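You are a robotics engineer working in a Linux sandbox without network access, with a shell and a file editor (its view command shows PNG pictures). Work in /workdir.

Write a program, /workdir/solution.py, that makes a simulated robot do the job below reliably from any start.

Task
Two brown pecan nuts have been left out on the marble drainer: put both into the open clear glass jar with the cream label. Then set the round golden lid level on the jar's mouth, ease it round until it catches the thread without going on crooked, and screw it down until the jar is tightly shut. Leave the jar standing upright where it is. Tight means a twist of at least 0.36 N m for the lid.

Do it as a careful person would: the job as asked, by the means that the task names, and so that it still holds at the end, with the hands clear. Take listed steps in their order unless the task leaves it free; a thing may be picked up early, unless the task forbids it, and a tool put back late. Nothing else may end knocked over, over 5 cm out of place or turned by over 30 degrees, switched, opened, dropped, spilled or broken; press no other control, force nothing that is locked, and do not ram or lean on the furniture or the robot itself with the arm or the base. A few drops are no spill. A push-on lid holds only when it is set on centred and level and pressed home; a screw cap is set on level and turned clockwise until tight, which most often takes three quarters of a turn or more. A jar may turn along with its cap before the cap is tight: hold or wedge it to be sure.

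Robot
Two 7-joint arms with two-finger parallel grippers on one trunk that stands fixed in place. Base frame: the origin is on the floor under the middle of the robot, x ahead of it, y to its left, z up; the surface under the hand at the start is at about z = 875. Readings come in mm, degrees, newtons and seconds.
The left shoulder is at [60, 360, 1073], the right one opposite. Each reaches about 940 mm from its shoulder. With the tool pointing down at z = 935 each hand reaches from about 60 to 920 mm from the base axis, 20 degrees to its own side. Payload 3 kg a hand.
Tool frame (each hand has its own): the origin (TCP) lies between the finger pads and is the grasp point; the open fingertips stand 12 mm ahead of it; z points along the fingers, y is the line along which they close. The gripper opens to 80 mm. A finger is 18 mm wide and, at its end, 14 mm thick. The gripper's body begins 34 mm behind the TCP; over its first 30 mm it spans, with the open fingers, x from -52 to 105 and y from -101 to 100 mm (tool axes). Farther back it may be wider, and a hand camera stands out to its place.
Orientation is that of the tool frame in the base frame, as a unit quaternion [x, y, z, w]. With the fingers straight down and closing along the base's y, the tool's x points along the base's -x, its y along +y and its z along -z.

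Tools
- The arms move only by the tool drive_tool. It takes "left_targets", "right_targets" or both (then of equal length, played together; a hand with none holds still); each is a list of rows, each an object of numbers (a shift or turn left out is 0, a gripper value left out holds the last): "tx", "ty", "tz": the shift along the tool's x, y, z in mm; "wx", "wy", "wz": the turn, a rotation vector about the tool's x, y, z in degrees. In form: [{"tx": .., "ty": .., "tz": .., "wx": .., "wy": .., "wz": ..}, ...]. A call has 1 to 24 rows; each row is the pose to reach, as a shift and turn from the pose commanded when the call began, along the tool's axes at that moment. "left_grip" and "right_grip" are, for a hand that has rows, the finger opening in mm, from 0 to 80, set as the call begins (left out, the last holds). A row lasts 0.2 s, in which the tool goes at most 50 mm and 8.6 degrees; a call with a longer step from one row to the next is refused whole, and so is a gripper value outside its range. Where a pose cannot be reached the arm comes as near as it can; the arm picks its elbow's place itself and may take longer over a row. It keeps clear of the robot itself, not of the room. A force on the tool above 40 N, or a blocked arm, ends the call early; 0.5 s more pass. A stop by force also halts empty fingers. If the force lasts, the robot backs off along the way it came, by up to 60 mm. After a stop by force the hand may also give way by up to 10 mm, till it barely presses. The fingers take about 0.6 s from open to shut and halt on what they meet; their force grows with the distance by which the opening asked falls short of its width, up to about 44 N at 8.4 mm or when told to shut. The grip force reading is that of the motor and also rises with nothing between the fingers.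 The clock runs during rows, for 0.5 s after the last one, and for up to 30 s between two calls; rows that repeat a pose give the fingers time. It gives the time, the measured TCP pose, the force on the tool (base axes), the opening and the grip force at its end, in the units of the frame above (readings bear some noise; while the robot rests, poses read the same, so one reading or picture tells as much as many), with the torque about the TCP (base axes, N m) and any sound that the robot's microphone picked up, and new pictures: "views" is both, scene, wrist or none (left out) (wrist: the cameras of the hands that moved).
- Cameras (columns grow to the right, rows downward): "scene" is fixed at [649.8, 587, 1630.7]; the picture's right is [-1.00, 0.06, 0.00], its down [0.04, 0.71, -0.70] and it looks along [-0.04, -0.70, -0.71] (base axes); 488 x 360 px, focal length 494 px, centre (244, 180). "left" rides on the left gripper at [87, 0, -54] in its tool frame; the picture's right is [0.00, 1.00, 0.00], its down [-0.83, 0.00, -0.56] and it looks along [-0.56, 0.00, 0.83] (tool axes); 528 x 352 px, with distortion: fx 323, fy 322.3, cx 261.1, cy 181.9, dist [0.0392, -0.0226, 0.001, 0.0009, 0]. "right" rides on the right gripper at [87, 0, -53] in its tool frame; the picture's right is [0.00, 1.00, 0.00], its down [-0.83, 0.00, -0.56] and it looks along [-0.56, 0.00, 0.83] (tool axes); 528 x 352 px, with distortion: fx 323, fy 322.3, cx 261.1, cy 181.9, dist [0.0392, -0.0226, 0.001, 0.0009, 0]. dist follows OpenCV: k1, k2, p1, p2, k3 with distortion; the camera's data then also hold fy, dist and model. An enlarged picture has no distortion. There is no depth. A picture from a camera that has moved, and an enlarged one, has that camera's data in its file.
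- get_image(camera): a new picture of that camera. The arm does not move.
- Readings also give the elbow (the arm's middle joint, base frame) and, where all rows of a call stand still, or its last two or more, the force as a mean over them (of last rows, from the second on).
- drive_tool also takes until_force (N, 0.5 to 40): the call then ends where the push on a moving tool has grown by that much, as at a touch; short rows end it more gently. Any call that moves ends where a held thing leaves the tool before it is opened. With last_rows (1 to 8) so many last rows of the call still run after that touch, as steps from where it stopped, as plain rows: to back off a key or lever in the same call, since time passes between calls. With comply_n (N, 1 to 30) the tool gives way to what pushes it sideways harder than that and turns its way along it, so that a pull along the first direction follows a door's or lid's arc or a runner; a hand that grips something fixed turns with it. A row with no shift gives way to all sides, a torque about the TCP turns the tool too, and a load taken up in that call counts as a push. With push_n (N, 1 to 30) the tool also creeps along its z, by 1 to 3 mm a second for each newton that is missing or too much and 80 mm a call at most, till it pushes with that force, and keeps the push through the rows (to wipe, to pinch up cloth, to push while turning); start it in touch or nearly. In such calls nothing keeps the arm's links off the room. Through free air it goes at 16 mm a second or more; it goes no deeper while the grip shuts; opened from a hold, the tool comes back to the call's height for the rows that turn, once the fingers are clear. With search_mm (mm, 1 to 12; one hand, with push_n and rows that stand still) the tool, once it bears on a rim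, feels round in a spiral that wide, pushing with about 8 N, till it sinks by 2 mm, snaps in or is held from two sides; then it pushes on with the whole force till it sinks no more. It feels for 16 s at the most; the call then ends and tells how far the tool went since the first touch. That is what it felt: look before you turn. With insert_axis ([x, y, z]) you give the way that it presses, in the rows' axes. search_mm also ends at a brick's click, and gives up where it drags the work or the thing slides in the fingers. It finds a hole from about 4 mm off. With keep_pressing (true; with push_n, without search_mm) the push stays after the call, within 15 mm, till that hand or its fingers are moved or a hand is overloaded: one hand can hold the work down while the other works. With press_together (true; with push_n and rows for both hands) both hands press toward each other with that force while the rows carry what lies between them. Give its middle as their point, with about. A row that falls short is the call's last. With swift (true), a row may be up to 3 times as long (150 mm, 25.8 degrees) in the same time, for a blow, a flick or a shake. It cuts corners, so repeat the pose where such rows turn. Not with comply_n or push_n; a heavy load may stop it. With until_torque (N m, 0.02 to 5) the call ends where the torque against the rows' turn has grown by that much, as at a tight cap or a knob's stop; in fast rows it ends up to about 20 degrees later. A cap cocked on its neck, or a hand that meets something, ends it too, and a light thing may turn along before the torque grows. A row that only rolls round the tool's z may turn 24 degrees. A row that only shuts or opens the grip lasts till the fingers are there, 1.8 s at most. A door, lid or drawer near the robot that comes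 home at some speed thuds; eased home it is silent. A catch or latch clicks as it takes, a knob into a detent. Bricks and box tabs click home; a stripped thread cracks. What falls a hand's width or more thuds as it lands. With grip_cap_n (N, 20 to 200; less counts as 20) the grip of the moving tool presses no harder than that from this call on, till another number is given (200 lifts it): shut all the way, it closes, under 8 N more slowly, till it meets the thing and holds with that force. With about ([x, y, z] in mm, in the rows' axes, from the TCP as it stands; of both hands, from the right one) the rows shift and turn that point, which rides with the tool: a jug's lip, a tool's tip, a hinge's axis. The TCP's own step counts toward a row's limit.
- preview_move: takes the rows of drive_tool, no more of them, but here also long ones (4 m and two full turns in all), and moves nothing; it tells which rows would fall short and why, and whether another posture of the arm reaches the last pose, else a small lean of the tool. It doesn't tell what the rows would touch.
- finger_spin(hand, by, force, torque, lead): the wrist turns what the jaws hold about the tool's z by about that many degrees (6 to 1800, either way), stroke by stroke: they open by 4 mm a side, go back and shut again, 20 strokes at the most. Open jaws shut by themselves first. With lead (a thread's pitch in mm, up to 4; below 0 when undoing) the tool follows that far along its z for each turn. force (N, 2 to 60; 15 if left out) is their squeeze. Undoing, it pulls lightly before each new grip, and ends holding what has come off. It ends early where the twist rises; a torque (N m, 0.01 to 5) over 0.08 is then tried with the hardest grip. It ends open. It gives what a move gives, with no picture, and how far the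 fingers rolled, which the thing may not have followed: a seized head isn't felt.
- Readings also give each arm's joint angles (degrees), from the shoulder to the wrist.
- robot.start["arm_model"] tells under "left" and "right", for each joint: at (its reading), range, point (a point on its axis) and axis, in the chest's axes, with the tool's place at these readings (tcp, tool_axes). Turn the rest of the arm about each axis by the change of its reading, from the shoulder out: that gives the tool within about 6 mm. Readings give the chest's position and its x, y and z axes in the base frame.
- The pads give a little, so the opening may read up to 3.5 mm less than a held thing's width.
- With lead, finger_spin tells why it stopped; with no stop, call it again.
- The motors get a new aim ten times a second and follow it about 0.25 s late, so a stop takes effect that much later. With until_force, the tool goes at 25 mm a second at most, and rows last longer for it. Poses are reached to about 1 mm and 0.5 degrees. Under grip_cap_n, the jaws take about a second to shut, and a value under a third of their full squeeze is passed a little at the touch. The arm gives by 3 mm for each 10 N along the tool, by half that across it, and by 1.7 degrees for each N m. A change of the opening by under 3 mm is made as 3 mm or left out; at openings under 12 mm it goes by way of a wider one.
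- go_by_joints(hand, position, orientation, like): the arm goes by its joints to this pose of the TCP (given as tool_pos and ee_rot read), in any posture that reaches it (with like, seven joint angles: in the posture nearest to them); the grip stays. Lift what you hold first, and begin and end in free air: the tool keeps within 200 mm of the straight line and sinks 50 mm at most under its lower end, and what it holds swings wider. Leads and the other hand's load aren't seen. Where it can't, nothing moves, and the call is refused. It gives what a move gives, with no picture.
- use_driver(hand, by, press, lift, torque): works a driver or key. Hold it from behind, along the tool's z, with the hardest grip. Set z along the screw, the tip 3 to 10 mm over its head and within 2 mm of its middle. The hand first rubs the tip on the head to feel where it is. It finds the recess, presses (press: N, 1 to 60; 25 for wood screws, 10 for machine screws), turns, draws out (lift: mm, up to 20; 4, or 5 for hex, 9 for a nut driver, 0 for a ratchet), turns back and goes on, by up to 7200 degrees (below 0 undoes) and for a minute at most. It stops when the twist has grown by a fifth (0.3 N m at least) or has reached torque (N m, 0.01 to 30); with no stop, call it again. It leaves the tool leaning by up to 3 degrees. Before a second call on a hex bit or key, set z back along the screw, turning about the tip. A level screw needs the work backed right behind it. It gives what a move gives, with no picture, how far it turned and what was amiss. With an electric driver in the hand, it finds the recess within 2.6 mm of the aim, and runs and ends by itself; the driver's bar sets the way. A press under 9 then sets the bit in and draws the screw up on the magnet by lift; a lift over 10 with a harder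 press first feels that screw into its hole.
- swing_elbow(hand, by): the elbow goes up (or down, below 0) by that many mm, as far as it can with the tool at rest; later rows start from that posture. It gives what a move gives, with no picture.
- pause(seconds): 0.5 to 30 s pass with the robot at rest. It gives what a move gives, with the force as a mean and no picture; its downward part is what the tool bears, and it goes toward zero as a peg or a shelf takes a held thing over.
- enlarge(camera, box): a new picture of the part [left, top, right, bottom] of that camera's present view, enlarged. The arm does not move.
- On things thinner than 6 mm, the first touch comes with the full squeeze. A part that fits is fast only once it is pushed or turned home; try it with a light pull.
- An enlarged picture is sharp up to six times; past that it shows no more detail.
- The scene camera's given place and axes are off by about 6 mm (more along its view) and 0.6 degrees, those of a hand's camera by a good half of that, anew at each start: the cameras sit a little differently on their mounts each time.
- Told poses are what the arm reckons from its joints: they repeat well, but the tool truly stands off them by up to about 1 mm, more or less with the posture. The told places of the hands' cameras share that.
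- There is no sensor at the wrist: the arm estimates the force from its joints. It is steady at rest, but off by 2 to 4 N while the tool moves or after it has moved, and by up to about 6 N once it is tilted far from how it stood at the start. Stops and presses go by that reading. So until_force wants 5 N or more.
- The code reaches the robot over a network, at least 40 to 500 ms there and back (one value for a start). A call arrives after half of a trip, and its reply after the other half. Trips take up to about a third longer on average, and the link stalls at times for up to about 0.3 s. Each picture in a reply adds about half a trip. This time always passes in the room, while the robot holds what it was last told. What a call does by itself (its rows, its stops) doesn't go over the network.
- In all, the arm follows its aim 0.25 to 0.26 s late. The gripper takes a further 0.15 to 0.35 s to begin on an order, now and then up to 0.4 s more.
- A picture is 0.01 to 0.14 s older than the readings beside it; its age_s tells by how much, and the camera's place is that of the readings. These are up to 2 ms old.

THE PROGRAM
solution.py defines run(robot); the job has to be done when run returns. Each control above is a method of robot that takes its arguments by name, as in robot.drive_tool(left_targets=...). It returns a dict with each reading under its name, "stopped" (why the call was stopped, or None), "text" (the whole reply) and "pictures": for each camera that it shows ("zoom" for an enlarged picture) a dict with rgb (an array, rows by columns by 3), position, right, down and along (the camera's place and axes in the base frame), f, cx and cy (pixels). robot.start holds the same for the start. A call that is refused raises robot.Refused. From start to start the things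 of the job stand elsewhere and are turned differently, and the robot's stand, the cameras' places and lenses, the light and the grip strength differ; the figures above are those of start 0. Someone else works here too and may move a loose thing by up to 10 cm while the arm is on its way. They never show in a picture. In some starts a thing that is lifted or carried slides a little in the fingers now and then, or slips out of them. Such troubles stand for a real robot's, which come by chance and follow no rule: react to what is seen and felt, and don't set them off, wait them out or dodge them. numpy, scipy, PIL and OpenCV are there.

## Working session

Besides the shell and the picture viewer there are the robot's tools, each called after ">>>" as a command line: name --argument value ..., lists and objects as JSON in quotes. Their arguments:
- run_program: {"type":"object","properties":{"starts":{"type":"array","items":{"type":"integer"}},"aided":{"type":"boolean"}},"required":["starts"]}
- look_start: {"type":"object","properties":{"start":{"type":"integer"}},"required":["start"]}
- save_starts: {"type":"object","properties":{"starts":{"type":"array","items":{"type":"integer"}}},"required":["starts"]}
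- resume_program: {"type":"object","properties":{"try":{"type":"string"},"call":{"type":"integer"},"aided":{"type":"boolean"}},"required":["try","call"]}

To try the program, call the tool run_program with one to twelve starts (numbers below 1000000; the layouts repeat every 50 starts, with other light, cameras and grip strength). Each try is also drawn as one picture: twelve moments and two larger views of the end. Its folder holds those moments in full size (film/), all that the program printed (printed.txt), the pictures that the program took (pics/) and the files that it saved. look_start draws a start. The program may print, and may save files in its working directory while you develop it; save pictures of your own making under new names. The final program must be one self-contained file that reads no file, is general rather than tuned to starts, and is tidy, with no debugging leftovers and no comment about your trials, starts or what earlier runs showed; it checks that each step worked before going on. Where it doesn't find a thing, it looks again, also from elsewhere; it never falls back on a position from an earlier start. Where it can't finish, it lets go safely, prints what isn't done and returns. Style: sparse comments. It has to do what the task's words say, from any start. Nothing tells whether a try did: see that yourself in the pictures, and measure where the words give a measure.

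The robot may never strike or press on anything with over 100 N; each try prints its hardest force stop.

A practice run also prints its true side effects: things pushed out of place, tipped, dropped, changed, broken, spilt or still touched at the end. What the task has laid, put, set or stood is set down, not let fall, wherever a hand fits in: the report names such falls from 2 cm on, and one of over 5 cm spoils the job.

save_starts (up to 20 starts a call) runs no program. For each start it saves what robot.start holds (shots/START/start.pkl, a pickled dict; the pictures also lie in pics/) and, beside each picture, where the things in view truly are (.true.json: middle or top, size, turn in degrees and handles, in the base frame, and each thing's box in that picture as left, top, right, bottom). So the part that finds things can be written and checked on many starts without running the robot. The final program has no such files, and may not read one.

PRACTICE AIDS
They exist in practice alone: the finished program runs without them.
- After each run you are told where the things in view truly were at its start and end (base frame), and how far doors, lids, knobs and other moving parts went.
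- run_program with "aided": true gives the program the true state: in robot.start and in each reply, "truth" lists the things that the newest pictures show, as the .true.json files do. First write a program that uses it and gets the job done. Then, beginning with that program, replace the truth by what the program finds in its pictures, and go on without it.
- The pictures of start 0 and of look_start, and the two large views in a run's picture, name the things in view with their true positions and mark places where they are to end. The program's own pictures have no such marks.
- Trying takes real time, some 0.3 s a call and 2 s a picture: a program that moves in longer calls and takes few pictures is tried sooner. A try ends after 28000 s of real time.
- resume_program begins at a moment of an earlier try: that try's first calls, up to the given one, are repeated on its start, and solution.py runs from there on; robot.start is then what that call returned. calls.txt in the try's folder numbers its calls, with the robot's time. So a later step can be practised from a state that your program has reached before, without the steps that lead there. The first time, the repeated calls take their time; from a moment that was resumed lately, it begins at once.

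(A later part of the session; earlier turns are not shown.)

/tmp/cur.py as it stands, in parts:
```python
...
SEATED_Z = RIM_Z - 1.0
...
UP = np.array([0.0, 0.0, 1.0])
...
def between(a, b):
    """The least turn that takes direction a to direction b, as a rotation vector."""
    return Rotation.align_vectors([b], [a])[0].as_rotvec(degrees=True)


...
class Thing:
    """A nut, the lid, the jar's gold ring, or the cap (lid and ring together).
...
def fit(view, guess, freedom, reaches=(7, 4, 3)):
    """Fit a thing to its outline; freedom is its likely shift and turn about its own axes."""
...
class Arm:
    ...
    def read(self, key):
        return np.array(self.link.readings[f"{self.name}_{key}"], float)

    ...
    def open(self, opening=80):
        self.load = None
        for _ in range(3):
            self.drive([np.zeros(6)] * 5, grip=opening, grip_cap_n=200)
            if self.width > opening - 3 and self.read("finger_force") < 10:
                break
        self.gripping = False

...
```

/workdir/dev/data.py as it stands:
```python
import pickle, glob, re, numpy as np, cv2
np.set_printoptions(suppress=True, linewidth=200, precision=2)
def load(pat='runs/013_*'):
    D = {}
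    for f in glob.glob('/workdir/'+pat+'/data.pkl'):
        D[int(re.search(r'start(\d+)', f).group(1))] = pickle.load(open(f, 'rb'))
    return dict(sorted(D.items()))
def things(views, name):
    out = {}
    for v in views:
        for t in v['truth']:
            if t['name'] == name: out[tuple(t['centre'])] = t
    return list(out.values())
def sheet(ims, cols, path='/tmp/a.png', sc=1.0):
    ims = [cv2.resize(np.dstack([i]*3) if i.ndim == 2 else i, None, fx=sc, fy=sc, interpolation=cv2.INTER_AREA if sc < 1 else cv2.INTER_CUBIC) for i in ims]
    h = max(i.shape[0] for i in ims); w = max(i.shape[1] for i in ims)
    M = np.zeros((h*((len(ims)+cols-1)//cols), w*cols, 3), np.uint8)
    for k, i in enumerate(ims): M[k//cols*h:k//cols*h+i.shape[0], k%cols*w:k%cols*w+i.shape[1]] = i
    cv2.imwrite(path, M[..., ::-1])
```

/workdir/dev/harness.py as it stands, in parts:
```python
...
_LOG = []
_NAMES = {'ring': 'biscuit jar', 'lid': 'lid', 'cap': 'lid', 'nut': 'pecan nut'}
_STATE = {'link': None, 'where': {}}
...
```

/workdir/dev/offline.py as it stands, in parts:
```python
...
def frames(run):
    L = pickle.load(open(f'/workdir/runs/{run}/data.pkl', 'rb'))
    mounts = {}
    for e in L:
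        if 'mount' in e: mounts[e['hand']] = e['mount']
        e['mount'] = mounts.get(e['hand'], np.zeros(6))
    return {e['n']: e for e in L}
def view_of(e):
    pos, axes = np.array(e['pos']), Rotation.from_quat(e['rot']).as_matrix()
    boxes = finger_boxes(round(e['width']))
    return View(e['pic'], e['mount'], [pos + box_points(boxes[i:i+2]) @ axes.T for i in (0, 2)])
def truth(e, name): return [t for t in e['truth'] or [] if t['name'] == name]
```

View /workdir/runs/034_start100/film.png

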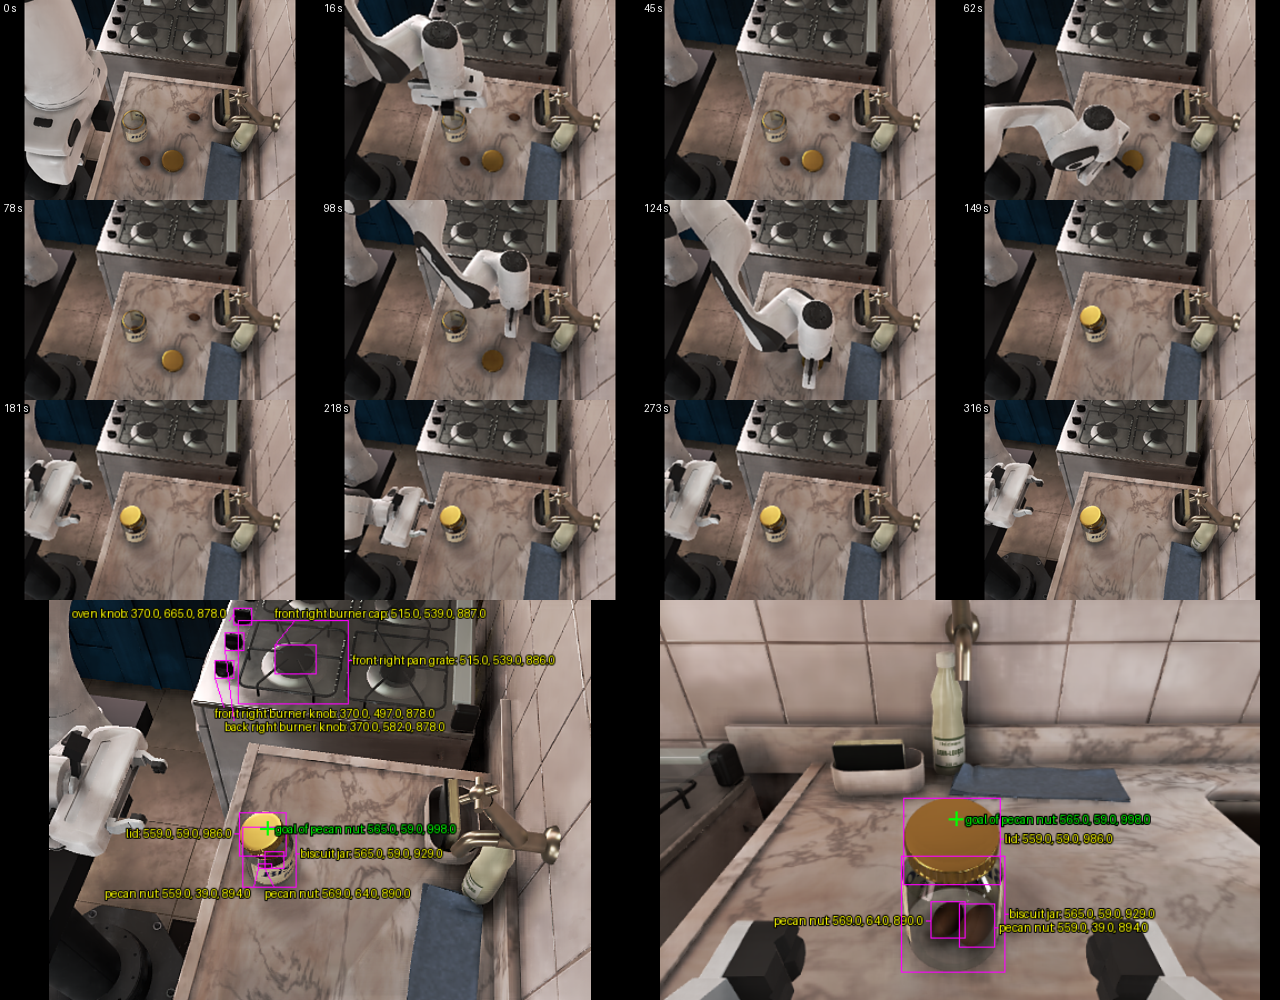

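```bash
cd /workdir; ls runs | grep -E "^02[3-8]|^03[03]"; for r in runs/02[4-8]_start19 runs/030_start19 runs/033_start19; do echo $r; grep -E "^T " $r/log.txt | cut -c1-150; done; cat dev/shots.py; grep -h -A1 "hook_on True" runs/0{29,31,32}_*/log.txt | grep check_lid | cut -c1-120
```

```text
023_start19
024_start19
025_start19
026_start19
027_start19
028_start19
030_start19
033_start19
runs/024_start19
runs/025_start19
T 0 0 held [0.9 0.4 6.8] tilt [-0.6 -1.7] lid(454,-26,1018 y-90 t0) -> off [ -0.1  -0.2 -10.3] lid(480,-41,992 y-90 t2) bis(478,-43,930 y59 t2) 
T 0 1 held [1.1 0.2 6.2] tilt [0.3 0.6] lid(453,-27,1020 y-90 t2) -> off [ -0.8   0.7 -11.4] lid(479,-43,991 y-86 t1) bis(478,-42,930 y59 t2) 
T 0 -1 held [1.9 0.4 6.4] tilt [ 0.5 -0.1] lid(453,-27,1019 y-86 t1) -> off [ -0.4  -0.7 -11.3] lid(480,-41,991 y-86 t2) bis(478,-43,930 y59 t2) 
T 0 2 held [2.1 0.2 6.6] tilt [1.3 1.6] lid(453,-27,1020 y-86 t2) -> off [ -1.5   2.  -10.3] lid(478,-43,991 y-86 t1) bis(478,-42,930 y59 t2) 
T 0 -2 held [2.  0.3 6.1] tilt [0.7 0.4] lid(454,-27,1020 y-86 t1) -> off [ -0.3  -1.3 -11.3] lid(480,-41,992 y-86 t2) bis(478,-43,930 y59 t2) 
T 1 0 held [ 2.1 -0.2  6.6] tilt [1.8 2. ] lid(453,-27,1021 y-86 t2) -> off [ 1.2 -0.6 -2.3] lid(480,-43,983 y-86 t2) bis(478,-43,930 y59 t2) 
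T -1 0 held [0.5 0.1 6.1] tilt [2.1 1.3] lid(452,-27,1020 y-82 t2) -> off [ -1.5   0.1 -10.6] lid(478,-41,991 y-82 t1) bis(478,-42,930 y58 t2) 
T 2 0 held [1.1 0.  5.9] tilt [2.  0.8] lid(452,-26,1020 y-82 t1) -> off [ 2.3 -0.4 -3.2] lid(481,-43,983 y-82 t2) bis(479,-43,930 y58 t2) 
T -2 0 held [0.8 0.  7.8] tilt [2.3 1.6] lid(487,-28,1019 y-81 t2) -> off [ -2.8   0.4 -12.5] lid(513,-41,992 y-81 t9) bis(515,-44,929 y55 t0) 
T 0 2.5 held [1.2 0.  6.2] tilt [-1.7 -5. ] lid(488,-28,1018 y-81 t8) -> off [-1.6  1.7 -9.6] lid(513,-44,987 y-84 t10) bis(514,-48,929 y53 t0) None
T 0 -2.5 held [ 2.1 -0.6  4.8] tilt [-0.5 -3.7] lid(488,-28,1021 y-81 t8) -> off [-5.7  1.9 -4.4] lid(506,-46,983 y-80 t3) bis(507,-49,931 y47 t3) Non
T 2.5 0 held [1.  0.1 6.7] tilt [1.9 0.2] lid(486,-31,1023 y-81 t2) -> off [-0.2 -0.2 -1.7] lid(505,-49,982 y-81 t0) bis(505,-49,929 y50 t0) None
runs/026_start19
T 0 0 lean 4 high 1.1 lid(479,-41,983 y-90 t3) bis(477,-40,930 y59 t2)
T -1 0 lean 5 high 2.9 lid(478,-38,984 y-89 t1) bis(477,-38,931 y67 t1)
T 3 0 lean 6 high 2.8 lid(481,-37,983 y-89 t2) bis(479,-37,930 y73 t2)
T 1 2 lean 8 high 9.6 lid(478,-38,991 y-88 t1) bis(478,-37,930 y80 t2)
T 1 -2 lean 8 high 2.6 lid(479,-35,983 y-88 t2) bis(478,-35,930 y78 t2)
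T -1 2 lean 10 high 10.9 lid(478,-34,991 y-87 t0) bis(480,-37,930 y81 t1)
runs/027_start19
T fit lid[0.1 0.7 0.4](0.33) ring[-0.1  0.7](0.76) rot [0.  0.5 0. ] lid(453,-26,1024 y-90 t12) bis(478,-42,930 y59 t2)
T 0 0 0 True lean 2 [478.1 -41.1 990.7] lid(479,-41,984 y-89 t2) bis(477,-40,931 y59 t2)
T   True [ 0.1 -0.1  0. ] F[ 0.3 -0.3 -0.1] True [ 0.  -0.2 -0.2] F[ 2.  -0.1  0.2] True [-0.5 -0.1 -0. ] F[ 2.1 -0.4  0.9] False [ -0.    0.3 -10.1] 
T fit lid[-0.1  0.1  0.2](0.33) ring[-0.2  0.5](0.75) rot [ 0.   0.7 -0. ] lid(454,-26,1025 y-90 t11) bis(479,-40,930 y63 t2)
T 2.5 0 0 True lean 3 [480.  -40.4 990.3] lid(481,-41,983 y-89 t2) bis(479,-40,930 y63 t2)
T   True [-0.1 -0.5  0. ] F[ 1.5  0.7 -1.4] True [ 0.5  0.1 -0.5] F[1.6 0.1 0.4] True [-0.3 -0.3 -0.2] F[ 0.   0.2 -0.2] False [ -1.    0.5 -10.1] F[ 
T fit lid[ 0.4 -0.7  1.3](0.32) ring[-0.6  0.8](0.75) rot [0.  0.3 0. ] lid(454,-25,1023 y-87 t11) bis(479,-41,930 y69 t2)
T 0 2.5 0 False lean 6 [478.3 -40.8 998.9] lid(479,-41,990 y-84 t1) bis(479,-40,930 y70 t2)
T   True [-0.1 -0.2 -0.4] F[ 1.6 -0.8 -0.3] True [-0.3 -1.2 -2.5] F[ 2.8 -3.4 -3.1] False [ 1.3 -0.8 -6.2] F[-0.3  0.6 -3.4] False [ -0.4  -1.6 -18. ]
T fit lid[0.5 0.1 2.3](0.33) ring[-0.7  1. ](0.75) rot [ 0.   1.7 -0. ] lid(454,-25,1023 y-85 t6) bis(479,-41,930 y70 t2)
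T 0 -2.5 0 True lean 4 [480.1 -36.8 991.1] lid(481,-37,983 y-85 t1) bis(480,-37,930 y74 t1)
T   True [-0.9  0.3 -0.9] F[ 0.2 -1.2 -0.5] True [0.3 0.1 0.2] F[1.2 0.5 0.5] True [ 0.1 -0.6 -0.6] F[ 1.  -0.4 -1.3] False [ -0.3  -0.5 -11.4] F[ 2.6
T fit lid[ 0.1 -0.2  1.8](0.33) ring[-1.1  1. ](0.72) rot [0.  1.1 0. ] lid(454,-25,1023 y-84 t9) bis(481,-38,929 y81 t0)
T -3 0 0 False lean 3 [476.9 -33.9 990.9] lid(478,-35,983 y-83 t2) bis(479,-36,930 y82 t2)
T   True [ 0.3 -0.   0.5] F[ 1.3 -2.1  0.6] True [-0.5  0.5 -0. ] F[2.2 0.1 0.5] True [-0.3 -0.4  0.6] F[ 3.3 -0.9  1.8] False [ -0.5  -0.7 -12.2] F[4
T fit lid[ 0.1 -0.2  2.1](0.31) ring[-1.5  0.2](0.75) rot [ 0.   1.3 -0. ] lid(456,-22,1023 y-83 t7) bis(481,-36,930 y88 t1)
T 0 0 2 True lean 3 [478.8 -33.8 991.5] lid(480,-35,983 y-82 t2) bis(478,-35,930 y88 t2)
T   True [0.6 0.3 0.3] F[ 0.9 -1.2  0.9] True [ 0.2  0.7 -0.1] F[ 1.   0.7 -0.3] True [ 0.  -0.7 -0.1] F[ 2.6 -1.3  0.6] False [ -0.9  -0.8 -10.2] F[ 
T fit lid[0.2 0.2 1.1](0.32) ring[-0.6  1.1](0.75) rot [0.1 0.6 0. ] lid(456,-21,1022 y-82 t10) bis(480,-36,930 y94 t1)
T 0 2 -2 False lean 4 [478.9 -34.6 991.5] lid(480,-35,983 y-82 t2) bis(478,-35,930 y98 t2)
T   True [-0.4 -0.3 -0.3] F[-0.1 -2.  -2.3] True [ 0.6 -0.7 -1.9] F[ 3.4 -4.  -6.8] False [ 2.8 -2.1 -7.9] F[ 1.3  0.6 -0.2] False [  0.9  -1.7 -13.5]
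T fit lid[0.8 0.  1. ](0.33) ring[-1.4  1.3](0.75) rot [0.  0.7 0. ] lid(455,-20,1023 y-83 t10) bis(480,-35,929 y103 t0)
T -2 -2 -2 False lean 11 [ 483.5  -34.6 1000.8] lid(484,-36,990 y-82 t9) bis(480,-35,929 y101 t0)
T   False [-0.6  0.3 -4.1] F[ 1.2  0.3 -0.4] False [ 5.   0.4 -6. ] F[-0.5  0.9 -2.6] False [  6.8   0.6 -12.8] F[ 0.7  1.1 -0. ] False [  4.    0.8 -
T fit lid[ 1.1 -0.6  2.7](0.32) ring[-1.9  1.1](0.74) rot [0.1 0.3 0. ] lid(455,-20,1020 y-81 t10) bis(480,-35,929 y101 t0)
T 2 2 2 True lean 2 [476.1 -33.8 993.1] lid(478,-36,983 y-80 t1) bis(479,-36,930 y101 t1)
T   True [-0.2  0.1  0.1] F[1.1 1.  0.9] True [ 0.8  0.3 -0.5] F[ 1.2 -1.3  0.2] True [-1.5 -0.2 -0.3] F[ 1.7 -0.7  0.2] False [ -0.5  -0.6 -11.6] F[ 
runs/028_start19
T start 4 [480.7 -40.6 987.8] y216 l1 r-1 F [ 2.5 -2.6  0.7] T [0.01, -0.03, 0.34] o -0.10 lid(481,-40,983 y-86 t2) bis(479,-41,930 y61 t2)
T tilted [480.5 -40.1 991.2] y219 l1 r-6 F [-0.6 -1.7 -0.2] T [-0.1, 0.0, 0.09] o -0.19 lid(480,-40,986 y-83 t4) bis(478,-41,930 y62 t3)
T turn 0 True [481.  -40.4 990. ] y207 l1 r-6 F [ 1.3 -4.2  5. ] T [-0.16, 0.1, 0.17] o -0.15 lid(481,-40,985 y-95 t5) bis(479,-41,930 y61 t2)
T turn 1 True [480.9 -40.6 990.1] y195 l1 r-6 F [ 1.4 -4.1  6.2] T [0.04, 0.12, 0.08] o -0.18 lid(481,-40,985 y-107 t5) bis(479,-41,930 y61 t2)
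T turn 2 True [480.8 -40.7 990.2] y182 l1 r-6 F [ 0.4 -3.1  2.6] T [-0.13, 0.19, 0.11] o -0.19 lid(481,-40,985 y-119 t5) bis(479,-41,930 y61 t2)
T turn 3 True [480.7 -40.6 990.4] y171 l1 r-6 F [-0.8 -4.7  5.9] T [-0.17, 0.15, 0.11] o -0.19 lid(481,-40,985 y-131 t5) bis(479,-41,930 y61 t2)
T turn 4 True [481.2 -40.3 990.4] y159 l1 r-6 F [ 1.8 -1.5  2.1] T [-0.13, -0.04, 0.12] o -0.12 lid(481,-40,985 y-143 t5) bis(479,-41,930 y61 t2)
T back 0 True [480.5 -40.2 990. ] y170 l1 r-6 F [ 1.2 -3.3  4.1] T [-0.03, 0.18, 0.12] o -0.08 lid(481,-40,985 y-132 t5) bis(480,-41,930 y61 t2)
T back 1 True [480.9 -40.5 990. ] y182 l1 r-6 F [-0.4 -3.6  3.1] T [-0.05, 0.18, 0.15] o -0.14 lid(481,-40,985 y-120 t5) bis(480,-41,930 y61 t2)
T back 2 True [480.8 -40.5 989.8] y195 l1 r-5 F [ 1.2 -2.3  5.4] T [-0.19, 0.13, 0.2] o -0.17 lid(481,-40,985 y-108 t5) bis(480,-41,930 y61 t2)
T back 3 True [480.8 -40.5 989.7] y207 l1 r-5 F [ 1.  -3.1  4.8] T [0.04, 0.06, 0.09] o -0.12 lid(481,-40,985 y-96 t5) bis(479,-41,930 y61 t2)
T back 4 True [480.7 -40.5 989.5] y218 l1 r-5 F [ 0.6 -1.3  3.7] T [-0.39, 0.04, 0.14] o -0.15 lid(481,-40,985 y-84 t5) bis(479,-41,930 y61 t2)
T back 5 True [480.9 -40.2 989.5] y231 l1 r-5 F [ 1.3 -2.7  2.2] T [-0.01, 0.1, 0.13] o -0.11 lid(481,-40,985 y-72 t5) bis(479,-42,930 y61 t2)
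T lift [480.5 -40.4 990.2] y231 l1 r-6 F [ 2.6 -3.4 -0.5] T [0.1, 0.09, 0.14] o -0.14 lid(480,-40,985 y-72 t5) bis(479,-42,931 y61 t2)
T home [480.9 -40.1 988.5] y216 l1 r-2 F [ 2.4 -0.8 -1.3] T [0.1, 0.24, 0.19] o -0.22 lid(481,-40,983 y-87 t3) bis(479,-42,931 y61 t3)
T start 7 [480.9 -40.1 988.5] y216 l1 r-2 F [ 2.4 -0.8 -1.3] T [0.1, 0.24, 0.19] o -0.22 lid(481,-40,983 y-87 t3) bis(479,-42,931 y61 t3)
T tilted [481.3 -39.9 994.3] y218 l1 r-8 F [ 1.9 -2.9 -0.5] T [0.1, 0.1, 0.1] o -0.25 lid(481,-39,989 y-85 t7) bis(479,-41,931 y62 t4)
T turn 0 True [481.3 -40.2 991.1] y206 l1 r-8 F [ 3.4 -3.8  2.6] T [-0.17, 0.05, 0.26] o -0.22 lid(482,-40,986 y-96 t7) bis(478,-41,930 y61 t3)
T turn 1 True [480.9 -39.7 991.1] y194 l1 r-8 F [ 1.8 -5.1  3.5] T [-0.09, 0.13, 0.21] o -0.22 lid(481,-39,986 y-108 t7) bis(479,-41,930 y61 t3)
T turn 2 True [481.1 -39.9 991.2] y182 l1 r-8 F [ 2.4 -3.7  3. ] T [-0.09, 0.06, 0.16] o -0.27 lid(482,-39,986 y-120 t7) bis(479,-41,930 y61 t3)
T turn 3 True [480.7 -40.3 991.2] y171 l1 r-8 F [ 1.7 -4.8  6. ] T [-0.26, 0.02, 0.12] o -0.27 lid(481,-40,986 y-132 t7) bis(479,-41,930 y61 t3)
T turn 4 True [480.8 -39.5 991.4] y158 l1 r-8 F [ 0.5 -4.5  3.5] T [-0.15, 0.1, 0.12] o -0.24 lid(482,-39,986 y-145 t7) bis(479,-41,930 y61 t3)
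T back 0 True [480.  -40.1 991.1] y170 l1 r-8 F [-0.4 -4.   3.8] T [-0.08, 0.08, 0.1] o -0.06 lid(481,-40,986 y-133 t7) bis(479,-41,930 y62 t3)
T back 1 True [480.5 -40.1 990.9] y182 l1 r-8 F [ 3.2 -4.6  3. ] T [-0.08, 0.26, 0.11] o -0.08 lid(481,-39,986 y-121 t7) bis(479,-41,930 y62 t3)
T back 2 True [480.3 -39.8 990.6] y194 l1 r-8 F [ 1.9 -3.3  2.4] T [-0.11, 0.27, 0.17] o -0.23 lid(481,-39,986 y-109 t7) bis(479,-41,930 y62 t2)
T back 3 True [481.6 -39.7 990.7] y206 l1 r-8 F [ 1.2 -3.7  3.5] T [-0.15, -0.04, 0.09] o -0.16 lid(482,-39,985 y-97 t7) bis(479,-41,930 y62 t2)
T back 4 True [480.5 -39.8 990.4] y218 l1 r-8 F [ 0.9 -1.9  0.5] T [-0.14, 0.07, 0.17] o -0.22 lid(481,-39,985 y-85 t7) bis(479,-41,930 y62 t2)
T back 5 True [480.7 -40.  990.3] y230 l1 r-8 F [ 2.1 -5.2  2.6] T [-0.04, 0.13, 0.05] o -0.22 lid(481,-39,985 y-73 t7) bis(479,-41,930 y62 t3)
T lift [480.5 -40.1 991.1] y230 l1 r-8 F [ 3.7 -3.7 -0.8] T [-0.14, 0.1, 0.07] o -0.38 lid(480,-39,986 y-73 t7) bis(479,-41,931 y61 t3)
T home [480.5 -39.9 988.8] y216 l1 r-2 F [ 2.6 -1.7  1. ] T [0.02, 0.23, 0.2] o -0.39 lid(481,-40,983 y-87 t3) bis(479,-42,931 y61 t3)
runs/030_start19
runs/033_start19
T 0 0 0 True lean 2 [478.1 -40.5 990.8] lid(478,-41,984 y-90 t2) bis(477,-40,931 y59 t2)
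T -2 0 -4 False lean 4 [476.3 -39.  995.9] lid(476,-39,989 y-90 t12) bis(475,-39,932 y65 t2)
T 0 2 0 False lean 4 [477.9 -34.6 999. ] lid(478,-35,992 y-88 t6) bis(476,-35,931 y73 t3)
T 0 -2 0 True lean 1 [477.5 -29.5 990.8] lid(478,-30,984 y-87 t3) bis(475,-31,931 y78 t3)
T 2.5 0 0 True lean 2 [478.5 -31.1 990.3] lid(479,-32,984 y-87 t3) bis(476,-32,931 y83 t3)
T 0 1.5 -3 False lean 2 [477.2 -31.2 990.7] lid(478,-32,984 y-81 t3) bis(476,-32,931 y89 t2)
T -2 -1.5 -2 True lean 2 [477.  -28.4 990.4] lid(478,-29,984 y-81 t2) bis(477,-30,931 y95 t2)
T 1 1 2 True lean 1 [476.4 -30.2 993.6] lid(478,-31,984 y-81 t2) bis(476,-32,931 y101 t2)
import sys, pickle, numpy as np, cv2
sys.path.insert(0,'/workdir/dev')
from data import sheet
run=sys.argv[1]; ns=[int(a) for a in sys.argv[4:]]
L=pickle.load(open(f'/workdir/runs/{run}/data.pkl','rb'))
ims=[]
for e in L:
    if not ns or e['n'] in ns:
        im=e['pic']['rgb'].copy(); cv2.putText(im,'#%d'%e['n'],(4,16),0,0.6,(255,255,0),2); ims.append(im)
sheet(ims,int(sys.argv[2]),'/tmp/a.png',float(sys.argv[3]))
   #84 fit in check_lid cap[ 0.4  1.2 -0.3](0.93) moved [1.4 0.3 0. ] tilt [ 0.  -0.2]
   #87 fit in check_lid cap[-0.3 -1.1 -0.1](0.94) moved [ 0.4  0.1 -0.3] tilt [0.3 1.5]
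   #84 fit in check_lid cap[-1.1 -1.1  0.9](0.81) moved [-3.7  1.1  0.8] tilt [-0.2  0.1]
   #78 fit in check_lid cap[ 0.3 -0.8 -0.5](0.94) moved [ 3.3 -1.8 -0.1] tilt [ 0.  -0.2]
   #79 fit in check_lid cap[-0.6 -0.1 -0.2](0.94) moved [ 1.6 -1.1 -0.1] tilt [-0.2  1.7]
   #82 fit in check_lid cap[ 0.9  0.8 -0.5](0.94) moved [1.2 0.3 0.4] tilt [ 0.2 -0.1]
   #78 fit in check_lid cap[ 1.5 -0.4 -0.2](0.93) moved [-0.4 -0.4 -0.3] tilt [0.1 1.3]
   #84 fit in check_lid cap[-1.5 -0.4  0.6](0.83) moved [-1.8  1.7  1.1] tilt [-0.1  0.7]
   #75 fit in check_lid cap[ 1.9  1.1 -0.5](0.93) moved [ 1.8 -0.5 -0.2] tilt [-0.1 -0.1]
   #84 fit in check_lid cap[1.4 0.6 0.1](0.94) moved [2.2 1.5 0.2] tilt [ 0.1 -0. ]
   #83 fit in check_lid cap[ 0.3  1.1 -0. ](0.92) moved [3.4 0.2 0.1] tilt [-0.4  0. ]
   #81 fit in check_lid cap[0.  0.3 0.2](0.93) moved [ 2.5 -1.5 -0.1] tilt [0.1 0. ]
   #81 fit in check_lid cap[-0.1 -0.6 -0.3](0.86) moved [-0.7  0.5  0.8] tilt [0.4 1.1]
   #79 fit in check_lid cap[ 0.   0.5 -0.1](0.93) moved [0.6 0.7 0. ] tilt [-0.1  0.9]
   #85 fit in check_lid cap[ 0.6 -1.8 -0.4](0.93) moved [ 2.7 -0.   0.3] tilt [-0.2  0.1]
   #82 fit in check_lid cap[ 0.2 -0.6  0. ](0.93) moved [ 1.5 -0.5  0. ] tilt [-0.   0.1]
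   #78 fit in check_lid cap[ 0.3 -1.1  0.1](0.86) moved [ 0.9 -4.3  0.2] tilt [0.2 0.1]
   #81 fit in check_lid cap[-0.3 -1.3  0.2](0.89) moved [-0.5 -2.5 -0.2] tilt [0.  0.3]
   #78 fit in check_lid cap[-0.7  0.6  1.1](0.79) moved [-1.3  1.3  1.6] tilt [1. 2.]
   #80 fit in check_lid cap[1.3 1.2 0.2](0.94) moved [ 2.2 -0.1  0.1] tilt [ 0. -0.]
   #86 fit in check_lid cap[-0.5 -0.8 -0.1](0.93) moved [2.7 0.5 0.4] tilt [ 0.1 -0.1]
   #79 fit in check_lid cap[ 1.4  0.9 -0. ](0.94) moved [ 2.7 -0.4 -0. ] tilt [-0.  -0.2]
   #80 fit in check_lid cap[-0.7 -0.7 -0.2](0.94) moved [ 1.2 -0.1 -0.3] tilt [0.2 0.2]
   #93 fit in check_lid cap[ 1.3 -0.8  0.1](0.90) moved [ 1.6 -0.  -0. ] tilt [0.2 0.2]
   #98 fit in check_lid cap[ 0.4  0.1 -0.3](0.93) moved [-0.5  0.7 -0.6] tilt [0.6 1.9]
   #92 fit in check_lid cap[ 1.3  1.  -0.5](0.90) moved [ 2.7  0.2 -0.4] tilt [-1.4  1.6]
   #95 fit in check_lid cap[ 0.5 -0.8  0.1](0.94) moved [-0.5  0.7 -0.2] tilt [0.1 1.6]
   #93 fit in check_lid cap[-1.1 -0.1  1.2](0.85) moved [-2.6  1.4  1. ] tilt [-0.1  0.4]
   #95 fit in check_lid cap[ 0.3 -0.9 -0.8](0.94) moved [2.2 0.6 0.1] tilt [-0.4 -0. ]
   #91 fit in check_lid cap[-0.7  0.3  0.5](0.94) moved [ 1.2  0.1 -0.2] tilt [0.3 0.9]
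   #85 fit in check_lid cap[ 1.1 -1.4 -0.1](0.94) moved [-0.8 -1.8 -0.3] tilt [0.1 1. ]
   #94 fit in check_lid cap[-0.3 -1.   0.2](0.94) moved [ 1.  -0.6 -0. ] tilt [-0.4  1.4]
   #94 fit in check_lid cap[0.2 1.4 0.5](0.94) moved [ 1.1  0.6 -0.1] tilt [-0.1  0.8]
   #95 fit in check_lid cap[-1.1 -1.1  0.2](0.94) moved [-5.5  0.2  0.2] tilt [-0.3  0.3]
   #92 fit in check_lid cap[ 1.4 -0.1  0.2](0.94) moved [ 2.8 -1.4  0. ] tilt [-0.3 -0.4]
```

```bash
cd /workdir; python3 - <<'E'
import pickle
for run in ('033_start19','027_start19'):
    L=pickle.load(open(f'runs/{run}/data.pkl','rb'))
    for e in L:
        t=[t for t in e['truth'] if t['name']=='lid']
        print(run,e['n'],e['hand'],[round(x) for x in e['pos']],e.get('load'),[(x['centre'],x['tilt']) for x in t])
E
sed -n 1,60p dev/offline.py
```

```text
033_start19 2 right [454, -26, 1031] lid [([453.0, -26.0, 1024.0], 12)]
033_start19 10 right [478, -40, 991] lid [([478.0, -41.0, 984.0], 2)]
033_start19 15 right [454, -27, 1031] lid [([453.0, -27.0, 1024.0], 12)]
033_start19 25 right [476, -39, 996] lid [([476.0, -39.0, 989.0], 12)]
033_start19 30 right [454, -26, 1032] lid [([453.0, -26.0, 1025.0], 17)]
033_start19 38 right [478, -35, 999] lid [([478.0, -35.0, 992.0], 6)]
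033_start19 43 right [453, -21, 1031] lid [([453.0, -21.0, 1024.0], 15)]
033_start19 52 right [478, -30, 991] lid [([478.0, -30.0, 984.0], 3)]
033_start19 57 right [453, -19, 1031] lid [([453.0, -19.0, 1024.0], 13)]
033_start19 64 right [478, -31, 990] lid [([479.0, -32.0, 984.0], 3)]
033_start19 69 right [454, -16, 1032] lid [([454.0, -16.0, 1025.0], 14)]
033_start19 76 right [477, -31, 991] lid [([478.0, -32.0, 984.0], 3)]
033_start19 81 right [455, -17, 1032] lid [([455.0, -17.0, 1024.0], 12)]
033_start19 89 right [477, -28, 990] lid [([478.0, -29.0, 984.0], 2)]
033_start19 94 right [455, -18, 1032] lid [([455.0, -18.0, 1022.0], 12)]
033_start19 102 right [476, -30, 994] lid [([478.0, -31.0, 984.0], 2)]
027_start19 2 right [454, -26, 1031] lid [([453.0, -26.0, 1024.0], 12)]
027_start19 9 right [478, -41, 991] lid [([479.0, -41.0, 984.0], 2)]
027_start19 14 right [454, -26, 1032] lid [([454.0, -26.0, 1025.0], 11)]
027_start19 23 right [480, -40, 990] lid [([481.0, -41.0, 983.0], 2)]
027_start19 28 right [454, -26, 1032] lid [([454.0, -25.0, 1023.0], 11)]
027_start19 37 right [478, -41, 999] lid [([479.0, -41.0, 990.0], 1)]
027_start19 42 right [455, -25, 1032] lid [([454.0, -25.0, 1023.0], 6)]
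027_start19 51 right [480, -37, 991] lid [([481.0, -37.0, 983.0], 1)]
027_start19 56 right [454, -25, 1032] lid [([454.0, -25.0, 1023.0], 9)]
027_start19 62 right [477, -34, 991] lid [([478.0, -35.0, 983.0], 2)]
027_start19 67 right [456, -22, 1032] lid [([456.0, -22.0, 1023.0], 7)]
027_start19 76 right [479, -34, 992] lid [([480.0, -35.0, 983.0], 2)]
027_start19 81 right [455, -20, 1031] lid [([456.0, -21.0, 1022.0], 10)]
027_start19 90 right [479, -35, 992] lid [([480.0, -35.0, 983.0], 2)]
027_start19 95 right [455, -20, 1031] lid [([455.0, -20.0, 1023.0], 10)]
027_start19 104 right [484, -35, 1001] lid [([484.0, -36.0, 990.0], 9)]
027_start19 109 right [454, -20, 1031] lid [([455.0, -20.0, 1020.0], 10)]
027_start19 116 right [476, -34, 993] lid [([478.0, -36.0, 983.0], 1)]
import pickle, glob, re, sys, numpy as np
src = ''.join(open(f).read() for f in sorted(glob.glob('/workdir/src/*.py')))
exec(compile(src, 'sol', 'exec'))
np.set_printoptions(suppress=True, precision=1, linewidth=220)
def frames(run):
    L = pickle.load(open(f'/workdir/runs/{run}/data.pkl', 'rb'))
    mounts = {}
    for e in L:
        if 'mount' in e: mounts[e['hand']] = e['mount']
        e['mount'] = mounts.get(e['hand'], np.zeros(6))
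    return {e['n']: e for e in L}
def view_of(e):
    pos, axes = np.array(e['pos']), Rotation.from_quat(e['rot']).as_matrix()
    boxes = finger_boxes(round(e['width']))
    return View(e['pic'], e['mount'], [pos + box_points(boxes[i:i+2]) @ axes.T for i in (0, 2)])
def truth(e, name): return [t for t in e['truth'] or [] if t['name'] == name]
```

```bash
cd /workdir; python3 dev/shots.py 033_start19 3 1 10 25 38 52 102 76; cp /tmp/a.png /tmp/b.png; python3 dev/shots.py 034_start100 3 1 82 86 88 95 99 102
```

```text
(no output)
```

View /tmp/b.png

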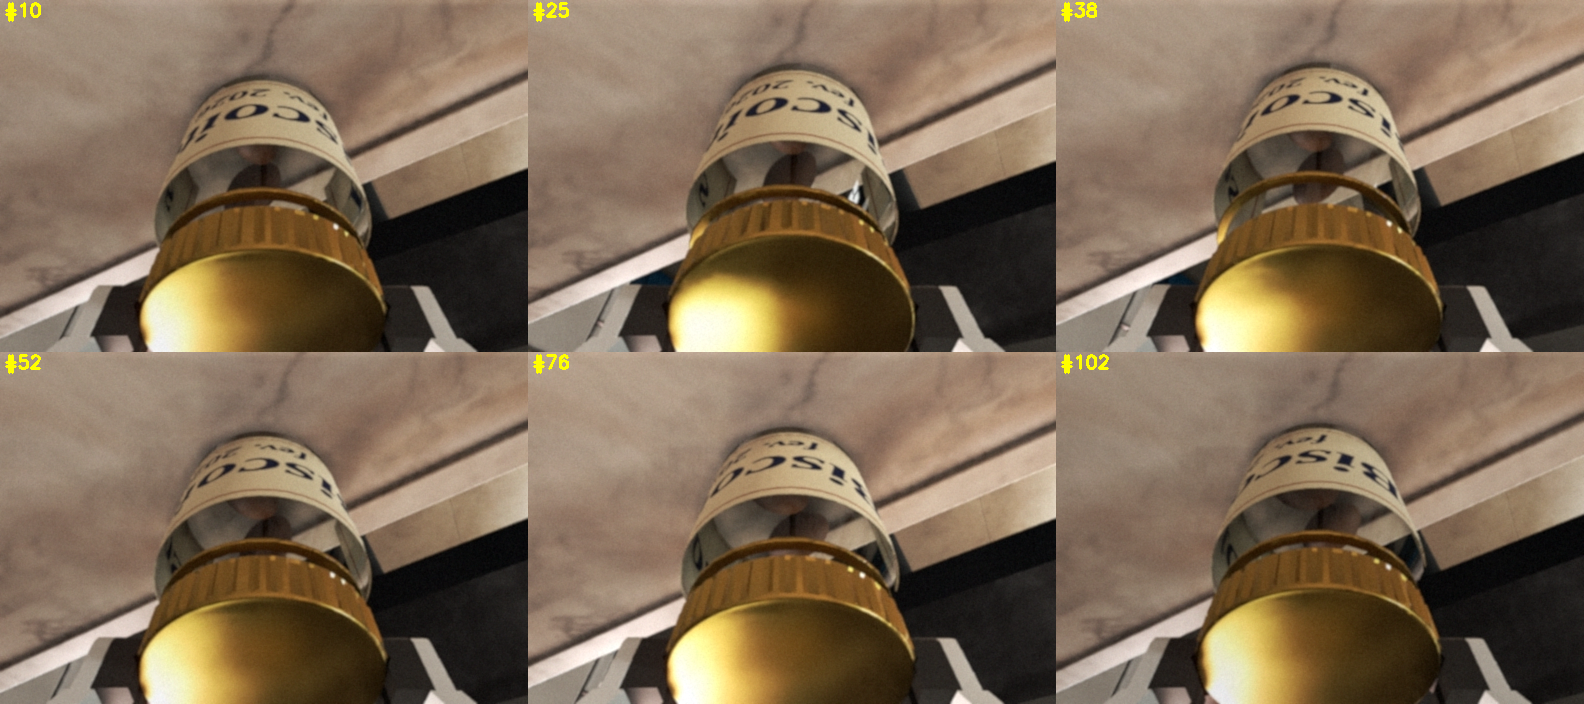

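View /tmp/a.png

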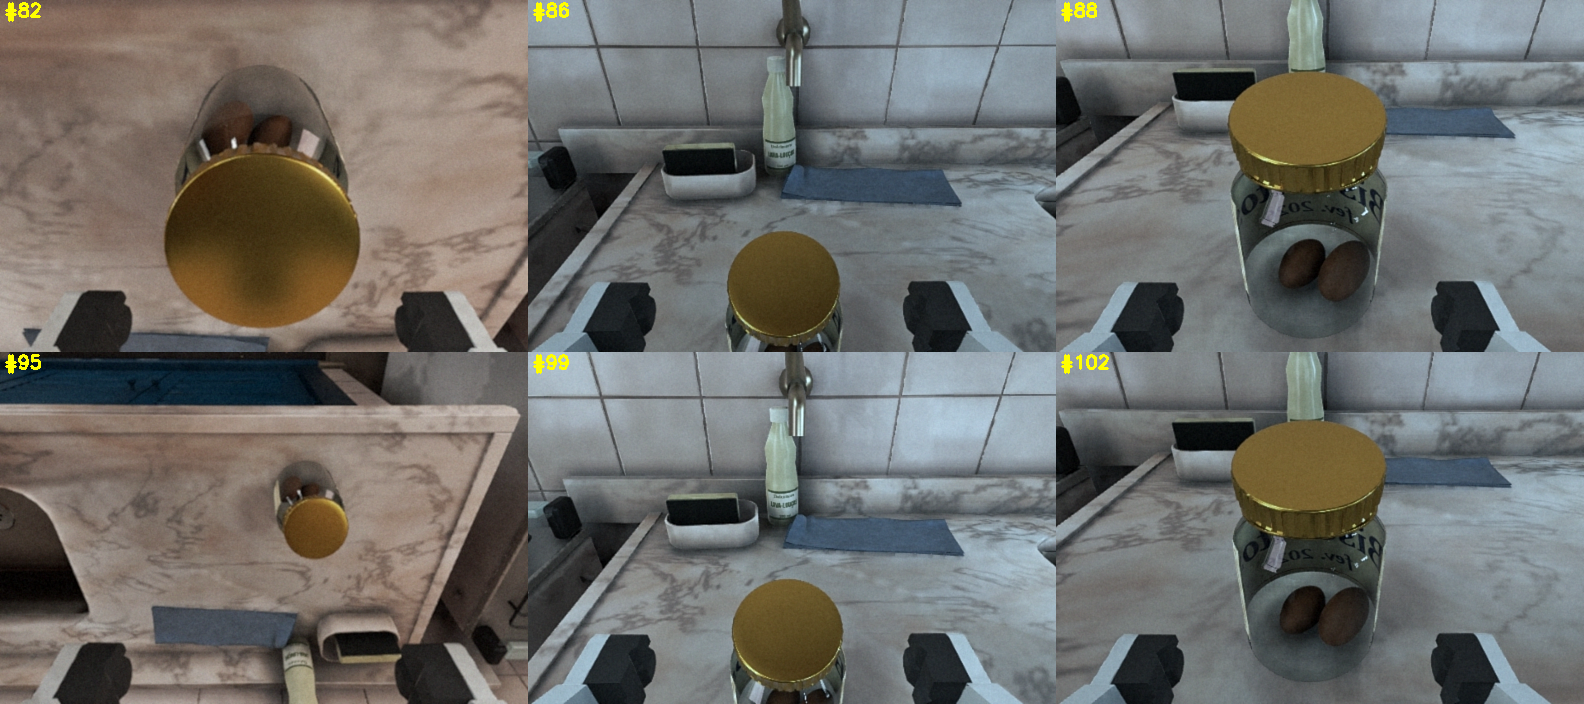

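```bash
cd /workdir; cat > /tmp/t1.py <<'E'
exec(open('/workdir/dev/offline.py').read())
import os
for path in sorted(glob.glob('/workdir/runs/0[23][9124]_start*/log.txt')):
    run=path.split('/')[-2]
    if run[:3] not in ('029','031','032','034'): continue
    m=re.findall(r'hook_on True.*\n\s+#(\d+) fit in check_lid',open(path).read())
    if not m: continue
    F=frames(run); e=F[int(m[0])]; v=view_of(e)
    J=truth(e,'biscuit jar')[0]; Lt=truth(e,'lid')[0]
    seat=np.r_[J['centre'][:2],SEATED_Z]+np.r_[1,1,0]
    a=fit(v,Thing('cap',seat,np.eye(3)),[3,3,1,.3,.3,0],(5,3,2))
    b=fit(v,a,[3,3,2,6,6,0],(6,4,3,2))
    c=fit(v,replace(a,kind='lid'),[3,3,2,6,6,0],(6,4,3,2))
    print(run,'truth z %d t%d'%(Lt['centre'][2],Lt['tilt']),'level %.2f z%.1f'%(a.seen,a.centre[2]),'| cap %.2f z%.1f t%.1f'%(b.seen,b.centre[2],np.linalg.norm(between(UP,b.normal))),'| lid %.2f z%.1f t%.1f'%(c.seen,c.centre[2],np.linalg.norm(between(UP,c.normal))))
E
python3 /tmp/t1.py
```

```text
029_start0 truth z 982 t0 level 0.93 z981.8 | cap 0.93 z981.7 t0.2 | lid 0.88 z981.6 t4.9
029_start1 truth z 982 t1 level 0.94 z981.6 | cap 0.94 z981.6 t1.1 | lid 0.93 z981.6 t4.1
029_start14 truth z 982 t0 level 0.81 z982.7 | cap 0.83 z982.7 t1.4 | lid 0.78 z981.7 t7.8
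029_start15 truth z 982 t0 level 0.94 z981.5 | cap 0.94 z981.1 t0.5 | lid 0.89 z981.1 t5.6
029_start2 truth z 982 t1 level 0.94 z981.6 | cap 0.94 z981.5 t1.0 | lid 0.93 z981.5 t4.1
029_start3 truth z 982 t0 level 0.94 z981.8 | cap 0.94 z981.7 t0.3 | lid 0.92 z981.6 t5.4
029_start4 truth z 982 t0 level 0.93 z981.6 | cap 0.94 z981.3 t0.5 | lid 0.86 z981.3 t5.3
029_start5 truth z 982 t0 level 0.83 z982.9 | cap 0.88 z982.9 t3.1 | lid 0.85 z982.5 t7.1
029_start6 truth z 982 t0 level 0.93 z981.6 | cap 0.93 z981.4 t0.2 | lid 0.90 z981.3 t4.8
029_start7 truth z 982 t0 level 0.94 z982.1 | cap 0.94 z982.1 t0.3 | lid 0.89 z982.0 t5.0
029_start8 truth z 982 t0 level 0.90 z981.9 | cap 0.90 z981.9 t0.4 | lid 0.90 z981.8 t4.8
029_start9 truth z 982 t0 level 0.93 z981.9 | cap 0.93 z982.0 t0.7 | lid 0.90 z982.0 t4.6
031_start10 truth z 983 t1 level 0.86 z982.9 | cap 0.86 z983.1 t1.6 | lid 0.83 z982.4 t7.6
031_start12 truth z 982 t0 level 0.93 z981.8 | cap 0.93 z981.8 t0.3 | lid 0.89 z981.7 t5.2
031_start13 truth z 982 t0 level 0.93 z981.8 | cap 0.93 z981.7 t0.4 | lid 0.93 z981.7 t5.1
031_start16 truth z 982 t0 level 0.93 z981.9 | cap 0.93 z981.9 t0.1 | lid 0.90 z981.8 t5.1
031_start17 truth z 982 t1 level 0.86 z982.0 | cap 0.89 z982.1 t2.2 | lid 0.78 z982.0 t4.9
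031_start18 truth z 982 t0 level 0.88 z982.1 | cap 0.89 z982.1 t1.5 | lid 0.82 z981.8 t5.0
031_start19 truth z 983 t3 level 0.78 z984.2 | cap 0.79 z985.1 t3.5 | lid 0.78 z983.9 t8.9
031_start50 truth z 982 t0 level 0.94 z982.1 | cap 0.94 z982.2 t0.3 | lid 0.90 z982.1 t4.8
031_start53 truth z 982 t0 level 0.93 z981.9 | cap 0.93 z982.0 t0.1 | lid 0.88 z981.8 t4.9
031_start56 truth z 982 t0 level 0.94 z981.9 | cap 0.94 z981.8 t0.1 | lid 0.92 z981.7 t5.0
031_start59 truth z 982 t0 level 0.94 z981.6 | cap 0.94 z981.5 t0.1 | lid 0.92 z981.4 t5.3
032_start11 truth z 982 t0 level 0.90 z982.0 | cap 0.90 z982.0 t0.2 | lid 0.92 z981.9 t4.7
032_start51 truth z 982 t0 level 0.93 z981.4 | cap 0.93 z981.1 t0.4 | lid 0.90 z981.0 t4.6
032_start52 truth z 982 t0 level 0.90 z981.3 | cap 0.90 z980.8 t0.5 | lid 0.88 z980.7 t5.2
032_start54 truth z 982 t0 level 0.94 z981.8 | cap 0.94 z981.6 t0.3 | lid 0.93 z981.5 t5.5
032_start55 truth z 982 t0 level 0.85 z983.1 | cap 0.94 z983.5 t3.9 | lid 0.89 z983.4 t6.6
032_start57 truth z 982 t0 level 0.94 z981.4 | cap 0.94 z981.2 t0.5 | lid 0.89 z981.2 t5.0
032_start58 truth z 982 t0 level 0.94 z982.0 | cap 0.94 z982.1 t0.3 | lid 0.92 z982.0 t4.8
032_start60 truth z 982 t0 level 0.94 z981.8 | cap 0.94 z981.6 t0.4 | lid 0.90 z981.4 t5.5
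032_start62 truth z 982 t1 level 0.94 z981.9 | cap 0.94 z982.0 t1.1 | lid 0.92 z982.0 t4.2
032_start63 truth z 982 t0 level 0.94 z982.1 | cap 0.94 z982.3 t0.7 | lid 0.90 z982.1 t4.5
032_start64 truth z 982 t0 level 0.94 z981.9 | cap 0.94 z981.7 t1.7 | lid 0.90 z981.4 t6.9
032_start65 truth z 982 t0 level 0.94 z982.1 | cap 0.94 z982.0 t0.2 | lid 0.92 z981.9 t5.0
034_start100 truth z 986 t17 level 0.56 z984.6 | cap 0.72 z985.0 t8.1 | lid 0.79 z985.5 t11.2
034_start101 truth z 982 t0 level 0.94 z981.6 | cap 0.94 z981.4 t0.2 | lid 0.89 z981.3 t4.9
034_start102 truth z 982 t0 level 0.94 z981.3 | cap 0.93 z980.8 t0.9 | lid 0.88 z980.7 t5.7
034_start103 truth z 982 t0 level 0.93 z981.9 | cap 0.93 z981.9 t0.3 | lid 0.89 z981.8 t5.3
034_start104 truth z 982 t0 level 0.93 z981.3 | cap 0.92 z980.8 t1.0 | lid 0.85 z980.8 t5.5
034_start105 truth z 982 t0 level 0.92 z982.5 | cap 0.93 z982.9 t0.5 | lid 0.75 z981.9 t5.9
034_start106 truth z 982 t0 level 0.94 z982.0 | cap 0.94 z982.0 t0.3 | lid 0.90 z981.9 t5.4
034_start107 truth z 982 t0 level 0.94 z981.8 | cap 0.94 z981.8 t0.7 | lid 0.92 z981.7 t4.6
```

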